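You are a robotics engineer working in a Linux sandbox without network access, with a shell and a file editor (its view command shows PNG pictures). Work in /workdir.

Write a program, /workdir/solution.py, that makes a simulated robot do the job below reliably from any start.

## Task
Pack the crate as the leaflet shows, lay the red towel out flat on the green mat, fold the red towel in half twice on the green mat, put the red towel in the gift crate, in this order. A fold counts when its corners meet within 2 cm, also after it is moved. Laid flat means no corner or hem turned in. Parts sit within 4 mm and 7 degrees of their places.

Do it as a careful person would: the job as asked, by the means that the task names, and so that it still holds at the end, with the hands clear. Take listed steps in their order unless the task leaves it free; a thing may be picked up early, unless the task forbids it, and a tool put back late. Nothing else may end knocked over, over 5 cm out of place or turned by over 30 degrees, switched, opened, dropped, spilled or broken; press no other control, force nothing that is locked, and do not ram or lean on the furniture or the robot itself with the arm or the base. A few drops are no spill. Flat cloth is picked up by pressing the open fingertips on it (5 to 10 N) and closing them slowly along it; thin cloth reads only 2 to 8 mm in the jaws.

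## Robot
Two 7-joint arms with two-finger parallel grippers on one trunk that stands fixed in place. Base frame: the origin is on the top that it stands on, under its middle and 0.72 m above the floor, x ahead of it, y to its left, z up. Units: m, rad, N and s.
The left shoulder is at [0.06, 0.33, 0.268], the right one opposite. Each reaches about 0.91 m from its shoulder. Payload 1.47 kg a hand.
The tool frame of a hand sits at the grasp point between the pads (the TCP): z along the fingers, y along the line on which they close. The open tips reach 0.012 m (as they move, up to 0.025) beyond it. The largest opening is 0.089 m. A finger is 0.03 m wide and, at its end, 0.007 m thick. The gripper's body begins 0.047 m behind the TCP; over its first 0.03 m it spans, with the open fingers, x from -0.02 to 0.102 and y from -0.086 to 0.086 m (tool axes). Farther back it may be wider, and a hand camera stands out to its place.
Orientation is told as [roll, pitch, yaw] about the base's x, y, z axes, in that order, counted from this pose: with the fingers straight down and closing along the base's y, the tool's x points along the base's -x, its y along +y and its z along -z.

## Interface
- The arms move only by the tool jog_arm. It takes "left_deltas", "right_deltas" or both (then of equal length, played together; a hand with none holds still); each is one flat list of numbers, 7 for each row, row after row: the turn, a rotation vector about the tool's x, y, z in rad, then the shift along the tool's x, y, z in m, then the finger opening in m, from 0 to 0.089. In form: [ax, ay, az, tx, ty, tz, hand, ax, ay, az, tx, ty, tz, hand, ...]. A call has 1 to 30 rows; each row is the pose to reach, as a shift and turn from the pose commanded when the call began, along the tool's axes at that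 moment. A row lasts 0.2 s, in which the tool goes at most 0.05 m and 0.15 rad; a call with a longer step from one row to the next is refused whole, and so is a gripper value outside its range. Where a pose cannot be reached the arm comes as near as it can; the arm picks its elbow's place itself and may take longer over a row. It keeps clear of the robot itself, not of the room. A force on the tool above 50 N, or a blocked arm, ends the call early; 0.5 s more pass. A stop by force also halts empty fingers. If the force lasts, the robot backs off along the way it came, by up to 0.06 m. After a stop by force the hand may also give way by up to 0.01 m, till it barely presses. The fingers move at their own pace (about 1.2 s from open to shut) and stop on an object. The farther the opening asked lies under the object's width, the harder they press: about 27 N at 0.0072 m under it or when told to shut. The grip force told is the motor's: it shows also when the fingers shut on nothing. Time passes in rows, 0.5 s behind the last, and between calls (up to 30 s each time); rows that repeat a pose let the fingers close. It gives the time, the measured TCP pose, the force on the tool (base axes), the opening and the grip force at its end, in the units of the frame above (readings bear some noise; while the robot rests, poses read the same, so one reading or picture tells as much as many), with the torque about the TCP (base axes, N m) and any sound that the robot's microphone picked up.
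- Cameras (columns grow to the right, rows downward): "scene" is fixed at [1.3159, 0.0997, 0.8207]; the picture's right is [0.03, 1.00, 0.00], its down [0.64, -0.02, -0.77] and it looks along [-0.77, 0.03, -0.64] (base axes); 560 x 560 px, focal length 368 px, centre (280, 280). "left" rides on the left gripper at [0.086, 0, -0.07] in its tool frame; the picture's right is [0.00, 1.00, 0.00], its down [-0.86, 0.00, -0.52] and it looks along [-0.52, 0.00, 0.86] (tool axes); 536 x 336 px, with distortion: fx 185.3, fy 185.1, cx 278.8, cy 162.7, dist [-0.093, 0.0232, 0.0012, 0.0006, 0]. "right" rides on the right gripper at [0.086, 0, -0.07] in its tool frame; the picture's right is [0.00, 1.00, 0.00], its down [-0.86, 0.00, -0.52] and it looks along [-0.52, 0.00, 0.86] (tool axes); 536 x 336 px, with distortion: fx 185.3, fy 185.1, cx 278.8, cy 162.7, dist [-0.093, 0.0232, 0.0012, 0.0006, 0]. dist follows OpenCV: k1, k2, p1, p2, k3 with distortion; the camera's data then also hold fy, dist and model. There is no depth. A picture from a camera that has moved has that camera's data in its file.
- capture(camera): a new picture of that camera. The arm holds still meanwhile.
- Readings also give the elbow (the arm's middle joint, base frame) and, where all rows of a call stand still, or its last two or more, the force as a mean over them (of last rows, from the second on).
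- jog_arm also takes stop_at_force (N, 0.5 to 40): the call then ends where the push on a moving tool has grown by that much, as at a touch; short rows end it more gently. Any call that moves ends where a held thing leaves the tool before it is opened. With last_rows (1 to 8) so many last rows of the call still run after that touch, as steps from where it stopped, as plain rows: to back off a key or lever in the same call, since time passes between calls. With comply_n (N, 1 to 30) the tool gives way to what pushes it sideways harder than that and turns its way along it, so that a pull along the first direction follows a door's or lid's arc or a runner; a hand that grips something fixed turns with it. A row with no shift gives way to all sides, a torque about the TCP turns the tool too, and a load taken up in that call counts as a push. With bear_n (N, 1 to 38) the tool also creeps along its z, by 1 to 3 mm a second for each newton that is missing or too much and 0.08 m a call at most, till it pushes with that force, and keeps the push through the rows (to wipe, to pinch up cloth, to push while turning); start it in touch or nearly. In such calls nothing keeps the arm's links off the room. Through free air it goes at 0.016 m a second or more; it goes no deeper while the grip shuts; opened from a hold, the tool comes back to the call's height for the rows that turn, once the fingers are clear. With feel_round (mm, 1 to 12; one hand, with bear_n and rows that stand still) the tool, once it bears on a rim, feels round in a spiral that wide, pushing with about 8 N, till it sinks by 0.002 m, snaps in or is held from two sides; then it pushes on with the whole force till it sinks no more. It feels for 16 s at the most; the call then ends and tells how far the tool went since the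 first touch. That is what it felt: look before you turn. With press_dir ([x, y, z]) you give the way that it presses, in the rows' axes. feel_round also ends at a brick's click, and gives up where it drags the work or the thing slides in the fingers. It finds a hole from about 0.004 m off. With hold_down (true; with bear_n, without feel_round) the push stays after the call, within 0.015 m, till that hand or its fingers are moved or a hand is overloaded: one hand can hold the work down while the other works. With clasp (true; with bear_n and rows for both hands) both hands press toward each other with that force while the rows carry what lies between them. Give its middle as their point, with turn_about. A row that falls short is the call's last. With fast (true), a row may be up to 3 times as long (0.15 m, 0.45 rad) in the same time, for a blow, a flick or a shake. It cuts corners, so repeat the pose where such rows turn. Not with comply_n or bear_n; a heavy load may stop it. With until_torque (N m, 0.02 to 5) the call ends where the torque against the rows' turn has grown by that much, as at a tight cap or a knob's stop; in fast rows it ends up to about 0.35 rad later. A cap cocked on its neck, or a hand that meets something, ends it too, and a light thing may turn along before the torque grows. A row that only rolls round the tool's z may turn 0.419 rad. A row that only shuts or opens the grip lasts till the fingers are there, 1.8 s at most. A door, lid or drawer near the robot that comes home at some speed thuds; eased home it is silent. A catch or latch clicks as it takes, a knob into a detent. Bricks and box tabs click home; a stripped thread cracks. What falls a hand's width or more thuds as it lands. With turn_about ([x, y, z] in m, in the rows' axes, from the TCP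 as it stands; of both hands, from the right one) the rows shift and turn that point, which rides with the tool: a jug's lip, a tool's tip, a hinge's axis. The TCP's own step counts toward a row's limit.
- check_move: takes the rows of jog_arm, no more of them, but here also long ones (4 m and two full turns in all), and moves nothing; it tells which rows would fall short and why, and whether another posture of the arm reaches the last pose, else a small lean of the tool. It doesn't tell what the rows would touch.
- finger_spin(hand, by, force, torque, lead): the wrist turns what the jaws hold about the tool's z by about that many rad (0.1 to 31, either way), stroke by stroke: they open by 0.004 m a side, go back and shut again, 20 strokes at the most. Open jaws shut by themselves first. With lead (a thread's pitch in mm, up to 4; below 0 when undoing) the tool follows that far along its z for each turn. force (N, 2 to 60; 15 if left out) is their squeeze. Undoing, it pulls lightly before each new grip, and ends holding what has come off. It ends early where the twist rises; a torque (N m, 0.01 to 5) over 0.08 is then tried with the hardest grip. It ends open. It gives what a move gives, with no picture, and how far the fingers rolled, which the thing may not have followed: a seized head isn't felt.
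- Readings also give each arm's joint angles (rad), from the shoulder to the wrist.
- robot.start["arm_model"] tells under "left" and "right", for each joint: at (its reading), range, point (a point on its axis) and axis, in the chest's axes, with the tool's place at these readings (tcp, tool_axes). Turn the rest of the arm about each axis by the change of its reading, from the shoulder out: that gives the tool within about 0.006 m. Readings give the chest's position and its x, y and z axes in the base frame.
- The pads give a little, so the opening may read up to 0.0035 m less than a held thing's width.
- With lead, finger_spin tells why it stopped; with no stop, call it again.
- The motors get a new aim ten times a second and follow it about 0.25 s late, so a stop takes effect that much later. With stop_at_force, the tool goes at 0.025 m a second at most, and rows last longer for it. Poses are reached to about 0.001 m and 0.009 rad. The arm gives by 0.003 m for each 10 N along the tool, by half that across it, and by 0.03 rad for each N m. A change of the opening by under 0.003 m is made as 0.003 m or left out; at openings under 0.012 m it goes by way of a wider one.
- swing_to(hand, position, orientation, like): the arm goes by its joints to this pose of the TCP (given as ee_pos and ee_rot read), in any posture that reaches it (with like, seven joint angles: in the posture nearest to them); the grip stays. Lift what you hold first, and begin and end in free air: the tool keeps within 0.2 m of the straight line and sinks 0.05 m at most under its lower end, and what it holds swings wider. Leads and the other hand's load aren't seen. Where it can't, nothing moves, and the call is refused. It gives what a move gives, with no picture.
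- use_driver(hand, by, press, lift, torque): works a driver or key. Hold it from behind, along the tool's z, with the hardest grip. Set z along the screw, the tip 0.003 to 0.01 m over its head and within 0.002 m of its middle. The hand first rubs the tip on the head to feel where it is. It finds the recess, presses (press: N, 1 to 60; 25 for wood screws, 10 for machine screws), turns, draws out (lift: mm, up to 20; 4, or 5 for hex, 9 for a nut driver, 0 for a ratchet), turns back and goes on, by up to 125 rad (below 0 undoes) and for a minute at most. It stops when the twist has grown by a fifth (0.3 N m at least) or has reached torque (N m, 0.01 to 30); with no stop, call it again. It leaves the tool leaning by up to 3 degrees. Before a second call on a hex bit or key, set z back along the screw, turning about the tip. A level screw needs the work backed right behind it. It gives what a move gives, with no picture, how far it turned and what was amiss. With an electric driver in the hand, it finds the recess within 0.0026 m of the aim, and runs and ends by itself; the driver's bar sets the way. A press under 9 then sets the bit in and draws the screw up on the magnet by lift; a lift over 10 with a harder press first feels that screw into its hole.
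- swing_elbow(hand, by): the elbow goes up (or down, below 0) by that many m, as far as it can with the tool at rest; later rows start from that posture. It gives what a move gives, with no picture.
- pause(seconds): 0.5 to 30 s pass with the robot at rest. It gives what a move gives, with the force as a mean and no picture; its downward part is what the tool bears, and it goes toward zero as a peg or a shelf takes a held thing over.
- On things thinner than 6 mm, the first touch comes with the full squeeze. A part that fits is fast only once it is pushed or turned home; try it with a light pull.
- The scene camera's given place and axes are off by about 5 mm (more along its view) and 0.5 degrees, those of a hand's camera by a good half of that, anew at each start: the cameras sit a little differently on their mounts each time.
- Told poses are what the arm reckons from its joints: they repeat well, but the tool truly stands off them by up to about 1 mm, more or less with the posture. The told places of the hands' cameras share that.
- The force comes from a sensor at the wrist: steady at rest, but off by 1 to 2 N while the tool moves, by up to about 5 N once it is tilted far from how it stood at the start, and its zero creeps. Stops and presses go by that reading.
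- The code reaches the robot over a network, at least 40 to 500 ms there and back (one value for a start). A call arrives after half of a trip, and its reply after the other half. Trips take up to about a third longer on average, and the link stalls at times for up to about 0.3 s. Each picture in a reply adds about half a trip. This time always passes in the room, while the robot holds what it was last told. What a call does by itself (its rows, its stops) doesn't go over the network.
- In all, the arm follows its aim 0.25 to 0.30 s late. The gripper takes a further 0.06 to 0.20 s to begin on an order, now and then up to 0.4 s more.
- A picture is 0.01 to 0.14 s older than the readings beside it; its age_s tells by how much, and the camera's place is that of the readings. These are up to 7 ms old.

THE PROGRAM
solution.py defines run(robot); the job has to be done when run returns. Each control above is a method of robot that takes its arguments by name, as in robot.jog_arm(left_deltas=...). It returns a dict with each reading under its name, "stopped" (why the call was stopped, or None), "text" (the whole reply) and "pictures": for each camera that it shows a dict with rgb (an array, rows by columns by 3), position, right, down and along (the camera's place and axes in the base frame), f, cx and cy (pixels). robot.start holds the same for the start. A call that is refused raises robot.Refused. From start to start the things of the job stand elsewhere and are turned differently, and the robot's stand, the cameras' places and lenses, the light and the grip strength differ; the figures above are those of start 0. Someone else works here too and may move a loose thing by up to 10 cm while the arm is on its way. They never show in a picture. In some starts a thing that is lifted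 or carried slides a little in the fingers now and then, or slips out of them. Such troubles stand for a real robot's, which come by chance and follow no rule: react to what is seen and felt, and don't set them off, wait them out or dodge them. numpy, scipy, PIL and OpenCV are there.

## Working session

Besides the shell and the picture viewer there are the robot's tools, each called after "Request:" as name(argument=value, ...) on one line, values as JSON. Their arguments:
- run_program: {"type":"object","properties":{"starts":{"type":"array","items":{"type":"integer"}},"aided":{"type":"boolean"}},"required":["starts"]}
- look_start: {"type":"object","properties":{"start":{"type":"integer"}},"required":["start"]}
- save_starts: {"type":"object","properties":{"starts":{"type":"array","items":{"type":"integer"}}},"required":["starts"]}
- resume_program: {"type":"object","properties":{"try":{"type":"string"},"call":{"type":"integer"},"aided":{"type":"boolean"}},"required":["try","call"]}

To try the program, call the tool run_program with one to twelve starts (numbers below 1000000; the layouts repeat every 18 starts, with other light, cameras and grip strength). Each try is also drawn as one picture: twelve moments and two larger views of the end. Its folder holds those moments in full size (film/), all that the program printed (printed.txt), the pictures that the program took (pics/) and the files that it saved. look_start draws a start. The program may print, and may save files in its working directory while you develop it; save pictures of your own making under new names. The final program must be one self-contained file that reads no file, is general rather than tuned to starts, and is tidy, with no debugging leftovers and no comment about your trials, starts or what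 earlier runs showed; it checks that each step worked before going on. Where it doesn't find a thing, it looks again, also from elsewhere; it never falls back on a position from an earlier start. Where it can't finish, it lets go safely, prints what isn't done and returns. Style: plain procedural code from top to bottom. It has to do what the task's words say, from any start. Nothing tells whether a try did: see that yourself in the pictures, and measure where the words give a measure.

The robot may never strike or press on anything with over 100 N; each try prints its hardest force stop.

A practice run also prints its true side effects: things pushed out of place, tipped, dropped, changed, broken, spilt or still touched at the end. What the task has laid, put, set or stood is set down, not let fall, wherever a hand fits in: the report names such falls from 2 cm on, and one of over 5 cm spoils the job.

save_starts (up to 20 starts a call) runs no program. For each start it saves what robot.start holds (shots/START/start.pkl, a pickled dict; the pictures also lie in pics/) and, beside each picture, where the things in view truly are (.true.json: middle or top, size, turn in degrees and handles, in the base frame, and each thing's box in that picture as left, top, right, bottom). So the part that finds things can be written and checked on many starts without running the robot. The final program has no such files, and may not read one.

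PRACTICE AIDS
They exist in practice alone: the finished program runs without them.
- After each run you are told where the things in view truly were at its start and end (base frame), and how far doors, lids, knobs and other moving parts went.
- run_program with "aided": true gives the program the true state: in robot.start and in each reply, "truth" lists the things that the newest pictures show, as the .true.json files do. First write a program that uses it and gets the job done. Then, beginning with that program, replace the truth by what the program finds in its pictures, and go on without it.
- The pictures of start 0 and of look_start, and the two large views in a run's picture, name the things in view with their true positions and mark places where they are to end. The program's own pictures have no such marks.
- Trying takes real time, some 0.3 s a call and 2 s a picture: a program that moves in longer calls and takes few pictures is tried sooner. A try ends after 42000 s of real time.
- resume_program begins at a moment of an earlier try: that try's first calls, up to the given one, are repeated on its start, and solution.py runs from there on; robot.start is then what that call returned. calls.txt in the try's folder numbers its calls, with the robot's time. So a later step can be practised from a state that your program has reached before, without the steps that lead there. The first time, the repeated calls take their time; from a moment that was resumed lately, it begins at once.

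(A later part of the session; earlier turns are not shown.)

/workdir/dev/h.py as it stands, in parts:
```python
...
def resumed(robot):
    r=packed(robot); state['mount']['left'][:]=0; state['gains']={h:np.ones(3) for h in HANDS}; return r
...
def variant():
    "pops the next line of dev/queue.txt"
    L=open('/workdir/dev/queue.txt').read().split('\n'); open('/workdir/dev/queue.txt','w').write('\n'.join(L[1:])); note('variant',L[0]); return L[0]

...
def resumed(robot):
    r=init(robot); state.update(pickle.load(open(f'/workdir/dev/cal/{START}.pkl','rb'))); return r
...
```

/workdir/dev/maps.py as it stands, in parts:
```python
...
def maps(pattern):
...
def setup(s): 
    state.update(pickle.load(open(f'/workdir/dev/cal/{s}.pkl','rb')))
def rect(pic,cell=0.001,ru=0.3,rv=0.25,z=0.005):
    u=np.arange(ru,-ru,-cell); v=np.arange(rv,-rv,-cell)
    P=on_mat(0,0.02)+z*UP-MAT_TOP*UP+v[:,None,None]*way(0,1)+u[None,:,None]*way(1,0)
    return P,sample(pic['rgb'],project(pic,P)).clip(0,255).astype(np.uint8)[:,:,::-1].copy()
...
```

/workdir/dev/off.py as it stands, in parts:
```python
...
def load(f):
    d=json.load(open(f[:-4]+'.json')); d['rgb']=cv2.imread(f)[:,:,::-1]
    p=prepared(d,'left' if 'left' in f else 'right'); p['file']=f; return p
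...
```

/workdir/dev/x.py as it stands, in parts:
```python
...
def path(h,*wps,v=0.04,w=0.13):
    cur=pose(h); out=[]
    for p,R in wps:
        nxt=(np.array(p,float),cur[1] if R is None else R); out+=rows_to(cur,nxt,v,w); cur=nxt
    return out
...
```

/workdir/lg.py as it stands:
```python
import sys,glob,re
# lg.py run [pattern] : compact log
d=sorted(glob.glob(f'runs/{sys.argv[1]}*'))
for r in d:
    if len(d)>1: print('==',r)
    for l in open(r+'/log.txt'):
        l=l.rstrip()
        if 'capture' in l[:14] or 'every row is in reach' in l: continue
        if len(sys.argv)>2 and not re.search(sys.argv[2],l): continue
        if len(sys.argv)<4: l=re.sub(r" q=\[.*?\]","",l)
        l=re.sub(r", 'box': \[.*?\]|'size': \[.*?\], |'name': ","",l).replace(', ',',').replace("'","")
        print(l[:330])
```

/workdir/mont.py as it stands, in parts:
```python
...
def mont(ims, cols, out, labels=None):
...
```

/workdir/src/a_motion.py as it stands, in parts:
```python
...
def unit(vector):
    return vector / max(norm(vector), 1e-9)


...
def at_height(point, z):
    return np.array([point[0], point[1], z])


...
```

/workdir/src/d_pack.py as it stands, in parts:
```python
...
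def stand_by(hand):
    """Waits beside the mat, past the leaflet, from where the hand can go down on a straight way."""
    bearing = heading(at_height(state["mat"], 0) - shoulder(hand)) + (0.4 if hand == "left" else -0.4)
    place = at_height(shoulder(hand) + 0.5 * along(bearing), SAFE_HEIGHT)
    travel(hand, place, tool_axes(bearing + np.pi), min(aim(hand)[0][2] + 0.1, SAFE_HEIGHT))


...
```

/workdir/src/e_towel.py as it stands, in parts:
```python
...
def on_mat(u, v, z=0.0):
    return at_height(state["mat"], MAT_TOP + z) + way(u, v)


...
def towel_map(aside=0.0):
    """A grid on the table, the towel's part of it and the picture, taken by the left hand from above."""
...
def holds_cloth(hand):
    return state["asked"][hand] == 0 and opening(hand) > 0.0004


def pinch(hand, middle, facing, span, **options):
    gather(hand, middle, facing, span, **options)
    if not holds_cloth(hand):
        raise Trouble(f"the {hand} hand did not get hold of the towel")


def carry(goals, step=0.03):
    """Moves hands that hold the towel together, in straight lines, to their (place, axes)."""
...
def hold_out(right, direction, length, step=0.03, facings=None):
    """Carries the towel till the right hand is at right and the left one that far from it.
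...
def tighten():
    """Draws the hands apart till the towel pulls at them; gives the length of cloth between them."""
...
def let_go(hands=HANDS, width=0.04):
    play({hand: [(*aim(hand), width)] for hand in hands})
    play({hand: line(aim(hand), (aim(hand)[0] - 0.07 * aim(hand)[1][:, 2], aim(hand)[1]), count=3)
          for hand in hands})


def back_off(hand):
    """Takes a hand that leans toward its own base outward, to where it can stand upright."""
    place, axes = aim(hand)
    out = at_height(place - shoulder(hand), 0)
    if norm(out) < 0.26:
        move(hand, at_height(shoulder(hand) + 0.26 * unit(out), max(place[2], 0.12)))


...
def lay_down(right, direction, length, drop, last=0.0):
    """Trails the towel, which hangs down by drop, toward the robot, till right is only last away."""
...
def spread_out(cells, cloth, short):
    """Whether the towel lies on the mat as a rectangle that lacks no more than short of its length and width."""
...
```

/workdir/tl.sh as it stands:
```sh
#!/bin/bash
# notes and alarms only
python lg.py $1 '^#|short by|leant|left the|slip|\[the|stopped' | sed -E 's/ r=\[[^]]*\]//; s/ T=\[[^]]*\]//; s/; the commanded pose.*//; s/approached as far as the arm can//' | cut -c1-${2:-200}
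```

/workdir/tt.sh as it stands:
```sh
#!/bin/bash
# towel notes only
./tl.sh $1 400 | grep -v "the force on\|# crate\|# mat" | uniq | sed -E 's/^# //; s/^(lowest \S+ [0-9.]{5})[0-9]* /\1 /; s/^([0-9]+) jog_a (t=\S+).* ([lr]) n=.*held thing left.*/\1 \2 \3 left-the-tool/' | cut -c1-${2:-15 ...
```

View /workdir/viz/a.png

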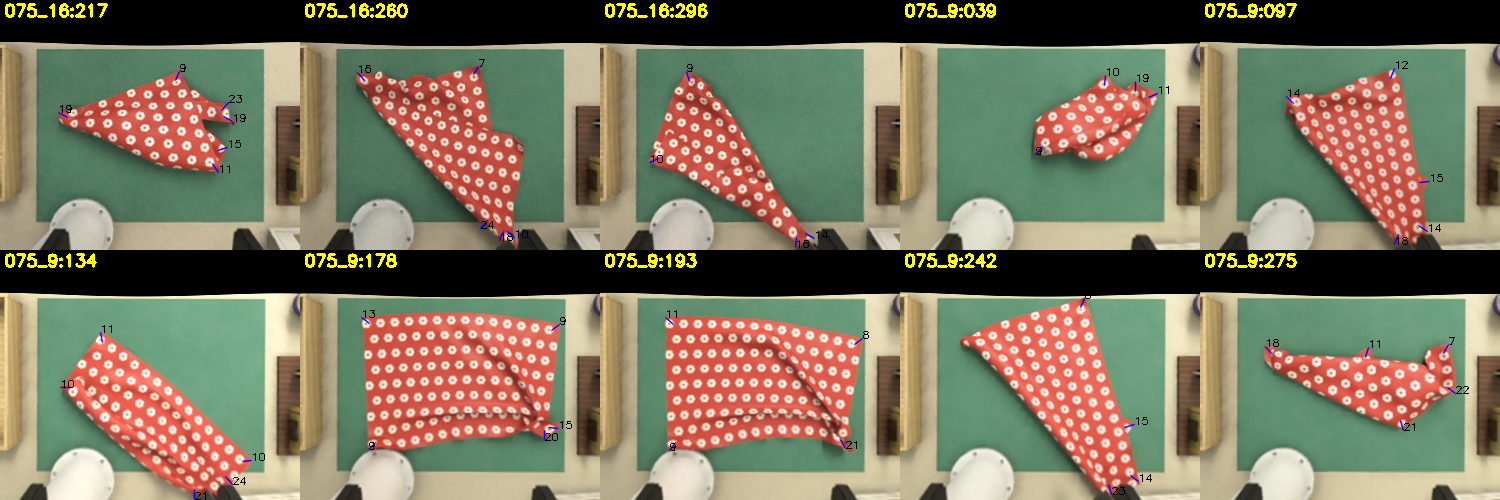

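```bash
cd /workdir; grep -n "" runs/075_start13/calls.txt | sed -n 146,156p | cut -c1-120; python lg.py 075_start13 '^(14[6-9]|15[0-3]) |^# hem' | cut -c1-110
cat > solution.py <<'EOF'
import sys; sys.path.insert(0,'/workdir')
import dev.h
from dev.h import *
@guarded
def run(robot):
    r=resumed(robot); d,out,zend=map(float,variant().split())
    right,left=M(-0.204,0.007),M(0.172,0.120); hem=unit(left-right); across=np.cross(UP,hem)
    if holds_cloth('right'): let_go(['right'])
    for hand,tip,side in (('left',left,-1),('right',right,1)):
        pinch(hand,tip+0.017*side*hem+(d-out)/2*across,side*hem,d+out)
    carry({hand: (at_height(aim(hand)[0], 0.2), aim(hand)[1]) for hand in HANDS})
    hold_out(on_mat(-0.19, -0.02, 0.36), way(0.93, 0.37), 0.345)
    length = tighten()
    lay_down(on_mat(-0.012 - length / 2, -0.075), way(1, 0.02), length, 0.258)
    if zend: carry({hand: (at_height(aim(hand)[0], zend), aim(hand)[1]) for hand in HANDS})
    let_go(width=0.05); back_off("left"); stand_by("right")
    cells,cloth,_=towel_map(); spread_out(cells,cloth,0.009)
EOF
printf '0.034 0.006 0\n0.026 0.008 0\n' > dev/queue.txt
```

```text
146:146 270.4 s jog_arm
147:147 272.9 s jog_arm
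148:148 275.2 s jog_arm
149:149 276.5 s swing_elbow
150:150 276.6 s capture
151:151 278.7 s jog_arm
152:152 280.0 s jog_arm
153:153 282.4 s jog_arm
154:154 284.5 s jog_arm
155:155 287.1 s jog_arm
156:156 291.3 s jog_arm
146 jog_a t=270.4 (5) l n=2 p=[0.1777,0.5629,0.1883] r=[0.0,-0.002,-2.159] F=[-0.1,0.1,0.3] T=[-0.02,-0.02,-0.
147 jog_a t=272.9 (16) r n=9 p=[0.2223,0.1244,0.043] r=[-0.004,0.001,-1.663] F=[-0.2,0.3,0.4] T=[0.05,-0.07,0.
148 jog_a t=275.2 (12) l n=8 p=[0.2339,0.3546,0.2742] r=[0.0,0.201,-2.353] F=[0.1,0.0,-0.1] T=[0.01,0.01,0.01]
149 swing t=276.5 (8) l n=0 p=[0.2339,0.3546,0.2737] r=[0.0,0.199,-2.353] F=[0.3,-0.2,-0.4] T=[0.05,0.03,0.03]
# hem (-204,7,2) (172,120,2)
151 jog_a t=278.7 (10) r n=1 p=[0.2226,0.1248,0.043] r=[-0.005,0.001,-1.661] F=[-0.3,-0.1,0.1] T=[0.04,-0.06,0
152 jog_a t=280.0 (2) r n=3 p=[0.2227,0.1242,0.1129] r=[-0.005,0.001,-1.661] F=[-0.5,-0.5,0.0] T=[0.08,-0.09,0
153 jog_a t=282.4 (2) l n=9 p=[0.2626,0.5484,0.0692] r=[0.0,0.0,-2.648] F=[0.2,0.1,-0.3] T=[-0.02,0.03,0.0] w=
```

Request:
resume_program(try="075_start13", call=152, aided=true)

```text
start 13: the program ran to its end; ended at 346 s after 32 calls; force stops 0; side effects: none; picture: runs/076_start13/film.png
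truly, at the start (base frame, m): long divider middle [0.544, 0.056, 0.031], turned -135.0 degrees; short divider middle [0.47, 0.067, 0.031], turned -135.0 degrees; short divider middle [0.428, 0.11, 0.031], turned -135.0 degrees; greeting board middle [0.527, 0.166, 0.049], turned 135.0 degrees; tea tin middle [0.661, 0.059, 0.035], turned -73.0 degrees; candle tin middle [0.694, 0.203, 0.031], turned -126.0 degrees; cocoa tin middle [0.61, 0.27, 0.033], turned -108.0 degrees; red towel middle [0.269, 0.386, 0.025], its own corners [[0.279, 0.375, 0.004], [0.181, 0.463, 0.009], [0.311, 0.311, 0.047], [0.346, 0.314, 0.004]], 20% lying open; green mat top [0.29, 0.368, 0.003], turned 135.0 degrees; gift crate leaflet middle [0.409, -0.148, 0.133], turned 136.0 degrees
truly, at the end (base frame, m): long divider middle [0.544, 0.056, 0.031], turned -135.0 degrees; short divider middle [0.47, 0.067, 0.031], turned -135.0 degrees; short divider middle [0.428, 0.11, 0.031], turned -135.0 degrees; greeting board middle [0.527, 0.166, 0.049], turned 135.0 degrees; tea tin middle [0.661, 0.059, 0.035], turned -73.0 degrees; candle tin middle [0.694, 0.203, 0.031], turned -126.0 degrees; cocoa tin middle [0.61, 0.27, 0.033], turned -108.0 degrees; red towel middle [0.322, 0.376, 0.005], its own corners [[0.28, 0.61, 0.004], [0.556, 0.323, 0.004], [0.355, 0.145, 0.021], [0.097, 0.425, 0.024]], 97% lying open; green mat top [0.29, 0.368, 0.003], turned 135.0 degrees; gift crate top [0.064, 0.686, 0.005], turned 135.0 degrees; gift crate leaflet middle [0.409, -0.148, 0.133], turned 136.0 degrees
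```

Request:
resume_program(try="075_start13", call=152, aided=true)

```text
start 13: the program ran to its end; ended at 311 s after 15 calls; force stops 0; side effects: gc towel is still touched; picture: runs/077_start13/film.png
truly, at the start (base frame, m): long divider middle [0.544, 0.056, 0.031], turned -135.0 degrees; short divider middle [0.47, 0.067, 0.031], turned -135.0 degrees; short divider middle [0.428, 0.11, 0.031], turned -135.0 degrees; greeting board middle [0.527, 0.166, 0.049], turned 135.0 degrees; tea tin middle [0.661, 0.059, 0.035], turned -73.0 degrees; candle tin middle [0.694, 0.203, 0.031], turned -126.0 degrees; cocoa tin middle [0.61, 0.27, 0.033], turned -108.0 degrees; red towel middle [0.269, 0.386, 0.025], its own corners [[0.279, 0.375, 0.004], [0.181, 0.463, 0.009], [0.311, 0.311, 0.047], [0.346, 0.314, 0.004]], 20% lying open; green mat top [0.29, 0.368, 0.003], turned 135.0 degrees; gift crate leaflet middle [0.409, -0.148, 0.133], turned 136.0 degrees
truly, at the end (base frame, m): long divider middle [0.544, 0.056, 0.031], turned -135.0 degrees; short divider middle [0.47, 0.067, 0.031], turned -135.0 degrees; short divider middle [0.428, 0.11, 0.031], turned -135.0 degrees; greeting board middle [0.527, 0.166, 0.049], turned 135.0 degrees; tea tin middle [0.661, 0.059, 0.035], turned -73.0 degrees; candle tin middle [0.694, 0.203, 0.031], turned -126.0 degrees; cocoa tin middle [0.61, 0.27, 0.033], turned -108.0 degrees; red towel middle [0.244, 0.341, 0.007], its own corners [[0.179, 0.496, 0.006], [0.224, 0.118, 0.023], [0.442, 0.229, 0.004], [0.246, 0.57, 0.019]], 77% lying open; green mat top [0.29, 0.368, 0.003], turned 135.0 degrees; gift crate top [0.064, 0.686, 0.005], turned 135.0 degrees; gift crate middle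 [0.032, 0.654, 0.021], turned 135.0 degrees; gift crate leaflet middle [0.409, -0.148, 0.133], turned 136.0 degrees
```

```bash
cd /workdir; ls -l --time-style=full-iso runs/07[67]_start13/log.txt | cut -c30-; ./tt.sh 076_start13; ./tt.sh 077_start13; python lg.py 077_start13 '^[0-9]+ ' | sed -E 's/ r=\[[^]]*\]//; s/ T=\[[^]]*\]//' | cut -c1-125 | sed -n 2,16p; cat > dev/last.py <<'EOF'
from maps import *
ims=[];labs=[]
for pat in sys.argv[1:]:
    pat,_,n=pat.partition(':')
    for s,f,_ in maps(pat)[-int(n or 1):]:
        setup(s); ims.append(rect(load(f),0.00125,0.27,0.2)[1]); labs.append(f"{f.split('/')[3][:3]}_{s}:{os.path.basename(f)[:3]}")
mont(ims,min(4,len(ims)),'/workdir/viz/a.png',labs)
EOF
cd dev; python last.py '076_*'
```

```text
 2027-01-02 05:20:24.642251793 +0000 runs/076_start13/log.txt
 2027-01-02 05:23:05.318258570 +0000 runs/077_start13/log.txt
variant 0.034 0.006 0
gathered left (160,102,0) 0.0024 28.0
gathered right (-184,-2,0) 0.0024 27.9
taut 0.375 ((165,117,93) (-201,-17,101) (-201,-16,329) (168,124,341),0.09,0.354)
laid ((179,165,1) (-220,161,1) (-209,-71,10) (179,-73,16),0.89,0.03)
map ((178,164,1) (-220,156,1) (-204,-112,18) (177,-96,21),0.97,0.024)
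spread (-19,30,0) [0.389  0.2694] 0.999 [0.0066 0.0012 0.005  0.0062]
variant 0.026 0.008 0
gathered left (158,106,0) 0.002 28.8
gathered right (-185,3,0) 0.0 22.7
FAILED Trouble(the right hand did not get hold of the towel) [(run,10),(pinch,1070)]
2 swing t=285.6 (1) l n=0 p=[0.2537,0.5551,0.0694] F=[0.0,0.3,0.1] w=0.0335 g=0.1 {by: 0.3} [left hand out of reach,approache
3 jog_a t=287.6 (3) l n=7 p=[0.2537,0.5557,0.0394] F=[0.3,0.2,-0.2] w=0.0335 g=0.1 {stop_at_force: 3.0}
4 jog_a t=290.1 (9) l n=16 p=[0.2539,0.5553,0.0297] F=[0.0,0.0,0.9] w=0.0335 g=0.1 {stop_at_force: 3.0} ["stopped in row 9 (l
5 jog_a t=293.4 (15) l n=8 p=[0.2546,0.5562,0.0297] F=[0.1,-0.9,6.9] w=0.0136 g=2.0 {bear_n: 6.5}
6 jog_a t=294.2 (4) l n=1 p=[0.2534,0.5552,0.0334] F=[0.1,0.3,-0.2] w=0.0128 g=0.1
7 jog_a t=295.9 (9) l n=1 p=[0.2529,0.5555,0.0351] F=[-3.5,0.0,4.2] w=0.0032 g=27.8
8 jog_a t=296.8 (5) l n=1 p=[0.2537,0.5547,0.0435] F=[0.1,-0.3,0.0] w=0.002 g=28.8
9 jog_a t=299.6 (14) r n=10 p=[0.4232,0.2387,0.0693] F=[0.1,0.1,-0.5] w=0.034 g=0.0
10 jog_a t=301.5 (10) r n=6 p=[0.423,0.2392,0.0398] F=[-0.3,0.0,0.1] w=0.034 g=0.1 {stop_at_force: 3.0}
11 jog_a t=304.2 (15) r n=16 p=[0.4228,0.2395,0.0292] F=[-0.4,-0.5,1.6] w=0.034 g=0.7 {stop_at_force: 3.0} ["stopped in row 1
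12 jog_a t=307.3 (17) r n=8 p=[0.4229,0.2406,0.0299] F=[-2.3,-1.8,6.2] w=0.0132 g=2.3 {bear_n: 6.5}
13 jog_a t=308.2 (5) r n=1 p=[0.4236,0.2391,0.0333] F=[-0.3,-0.4,-0.2] w=0.0124 g=0.1
14 jog_a t=309.7 (8) r n=1 p=[0.4233,0.2391,0.0329] F=[-0.2,-0.3,-0.1] w=0.0 g=23.2
15 jog_a t=310.7 (5) r n=1 p=[0.4231,0.2399,0.0421] F=[-0.3,-0.2,0.1] w=0.0 g=22.7
```

View /workdir/viz/a.png

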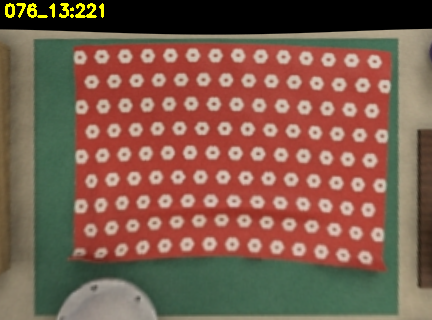

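```bash
cd /workdir; ls; wc -l src/*.py; cat dev/h.py; cat solution.py
```

```text
bak
crop.py
dev
lg.py
mont.py
multi.py
pics
runs
shots
show.py
solution.py
src
start0
tl.sh
tt.sh
tw.sh
v.sh
viz
  264 src/a_motion.py
  206 src/b_vision.py
  130 src/c_things.py
  283 src/d_pack.py
  531 src/e_towel.py
   78 src/f_fold.py
 1492 total
"dev harness: builds the solution from src/ and logs each call"
import glob,time,numpy as np,pickle
np.set_printoptions(precision=4,suppress=True,linewidth=170)
LOG=[]
class Spy:
    def __init__(s,robot): s.r=robot; s.Refused=robot.Refused; s.start=robot.start; s.truth=robot.start.get('truth'); s.f=open('log.txt','a'); s.n=0
    def __getattr__(s,name):
        def call(**kw):
            t=time.time(); s.n+=1
            try: r=getattr(s.r,name)(**kw)
            except s.r.Refused as e:
                print(s.n,name,'REFUSED',e,file=s.f,flush=True); raise
            if 'truth' in r: s.truth=r['truth']
            if name=='capture': print(s.n,name,kw,file=s.f,flush=True); return r
            if name=='check_move': print(s.n,name,r['text'],file=s.f,flush=True); return r
            extra=[l for l in r['text'].split('\n') if not l.startswith(('time_s','left_','right_','chest','left joints','right joints'))]
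            hs=[h for h in('left','right') if h+'_deltas' in kw or kw.get('hand')==h] or ['left','right']
            o={k:v for k,v in kw.items() if 'deltas' not in k and k not in('like','position','orientation','hand')}
            for h in hs:
                print(f"{s.n} {name[:5]} t={r['time_s']} ({time.time()-t:.0f}) {h[0]} n={len(kw.get(h+'_deltas',[]))//7} p={r[h+'_ee_pos']} r={r[h+'_ee_rot']} F={r[h+'_force']} T={r[h+'_ft_torque']} w={r[h+'_gripper_width']} g={r[h+'_grip_force']} q={np.round(r[h+'_joint angles'],2).tolist()}",o or '',extra or '',file=s.f,flush=True)
            return r
        return call
    def note(s,*a): print('#',*a,file=s.f,flush=True)
def source(): return '\n\n'.join(open(f).read() for f in sorted(glob.glob('/workdir/src/*.py')))
exec(compile(source(),'src','exec'),globals())
def init(robot):
    spy=Spy(robot); st=robot.start
    state.update(robot=spy,now=st,aim={},places={},chance=np.random.default_rng(0),mount={h:np.zeros(6) for h in HANDS},gains={h:np.ones(3) for h in HANDS},asked={h:(min(OPEN,st[h+'_gripper_width']) if st[h+'_grip_force']<3 else 0.0) for h in HANDS},
        shoulder={'left':np.array([.06,.33,.268]),'right':np.array([.06,-.33,.268])})
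    mod=pickle.load(open('/workdir/shots/0/start.pkl','rb'))['arm_model']
    state['sense']={h:np.sign(np.dot(mod[h]['axis'][6],mod[h]['tool_axes'][2])) for h in HANDS}
    return spy
def note(*a): state['robot'].note(*a)
def thing(name): return [t for t in state['robot'].truth if t['name']==name]
s_=np.sqrt(.5); U=np.array([-s_,s_,0]); V=np.array([s_,s_,0]); MAT=np.array([0.29,0.368,0.003])
def M(u,v,z=0.): return MAT+u*U+v*V+z*UP
def toM(p): d=np.array(p)-MAT; return np.array([d@U,d@V,d[2]])
rad=np.radians
def corners():
    t=thing('red towel')
    return (' '.join('(%d,%d,%d)'%tuple(np.round(toM(c)*1e3)) for c in t[0]['own_corners']),t[0]['lies_open'],t[0]['top_z']) if t else None
def packed(robot):
    r=init(robot); state.update(pickle.load(open('/workdir/dev/state0.pkl','rb')))
    state['mat']=np.array([0.29,0.368,rad(135)]); state['hanging']=M(-0.15,0.05); return r
def shot(c='scene'):
    state['robot'].capture(camera=c); note('towel',corners())
def bare(robot):
    r=init(robot); state['mat']=np.array([0.29,0.368,rad(135)]); state['hanging']=M(-0.15,0.02)
    P=look_round({'right':[40]}); park('right'); P+=look_round({'left':[15]}); balance_colours(P); return r
def guarded(f):
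    def run(robot):
        try: f(robot)
        except Exception as e:
            import traceback; note('FAILED',repr(e),[(x.name,x.lineno) for x in traceback.extract_tb(e.__traceback__)][1:5])
    return run

def mm(p): return '(%d,%d,%d)'%tuple(np.round(toM(p)*1e3))
def stroke(hand,a,b,axes,gap):
    off=-0.025*axes[:,2]+(gap+0.007*abs(axes[2,1])+0.015*abs(axes[2,0]))*UP
    move(hand,a+off+0.05*UP,axes,0.0); move(hand,a+off,step=0.015)
    move(hand,b+off,step=0.01); move(hand,b+off-0.04*axes[:,2]); shot(hand)
def resumed(robot):
    r=packed(robot); state['mount']['left'][:]=0; state['gains']={h:np.ones(3) for h in HANDS}; return r
def tilt(axes,lean): return turn(np.cross(lean,UP))@axes
def ext(w): return np.interp(w,[0.015,0.03,0.045,0.06,0.075,0.089],[0.025,0.0247,0.0235,0.0212,0.0172,0.0121])
def spread():
    c=np.array(thing('red towel')[0]['own_corners']); return round(1e3*max(norm(a-b) for a in c for b in c))
def sweep(hand,middle,axes,span,end=0.0,shift=np.zeros(3),press=7):
    tips=lambda w,z: at_height(middle+(span-w)/2*shift,z)-ext(w)*axes[:,2]
    travel(hand,tips(span,0.03),axes,0.12,span); descend(hand,0.015,3,step=0.0015)
    z=(aim(hand)[0]+ext(span)*axes[:,2])[2]
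    ws=np.r_[[span]*3,np.linspace(span,end,int((span-end)/0.005)+1)[1:],[end]*2]
    play({hand:[(tips(w,z),axes,w) for w in ws]},bear_n=press); note('swept',hand,opening(hand),force(hand),state['now'][hand+'_grip_force'])
    rise(hand,0.045)
def variant():
    "pops the next line of dev/queue.txt"
    L=open('/workdir/dev/queue.txt').read().split('\n'); open('/workdir/dev/queue.txt','w').write('\n'.join(L[1:])); note('variant',L[0]); return L[0]

import os,re
START=int(re.findall(r'start(\d+)',os.getcwd())[-1]) if 'start' in os.getcwd() else -1
KEEP=('mount','gains','mat','crate','hanging')
def keep(): os.makedirs('/workdir/dev/cal',exist_ok=True); pickle.dump({k:state[k] for k in KEEP},open(f'/workdir/dev/cal/{START}.pkl','wb'))
def resumed(robot):
    r=init(robot); state.update(pickle.load(open(f'/workdir/dev/cal/{START}.pkl','rb'))); return r
def bare(robot):
    r=init(robot); P=survey(robot.start); measure_crate('left',spot_crate(P))
    state['mat']=fit([p for p in P if p['hand']=='left'],mat_outline(),'green',state['mat'],(4,2.5))[0]
    state['hanging']=on_mat(-0.15,0.02); note('mat',state['mat']); keep(); state['P']=P; return r
import sys; sys.path.insert(0,'/workdir')
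import dev.h
from dev.h import *
@guarded
def run(robot):
    r=resumed(robot); d,out,zend=map(float,variant().split())
    right,left=M(-0.204,0.007),M(0.172,0.120); hem=unit(left-right); across=np.cross(UP,hem)
    if holds_cloth('right'): let_go(['right'])
    for hand,tip,side in (('left',left,-1),('right',right,1)):
        pinch(hand,tip+0.017*side*hem+(d-out)/2*across,side*hem,d+out)
    carry({hand: (at_height(aim(hand)[0], 0.2), aim(hand)[1]) for hand in HANDS})
    hold_out(on_mat(-0.19, -0.02, 0.36), way(0.93, 0.37), 0.345)
    length = tighten()
    lay_down(on_mat(-0.012 - length / 2, -0.075), way(1, 0.02), length, 0.258)
    if zend: carry({hand: (at_height(aim(hand)[0], zend), aim(hand)[1]) for hand in HANDS})
    let_go(width=0.05); back_off("left"); stand_by("right")
    cells,cloth,_=towel_map(); spread_out(cells,cloth,0.009)
```

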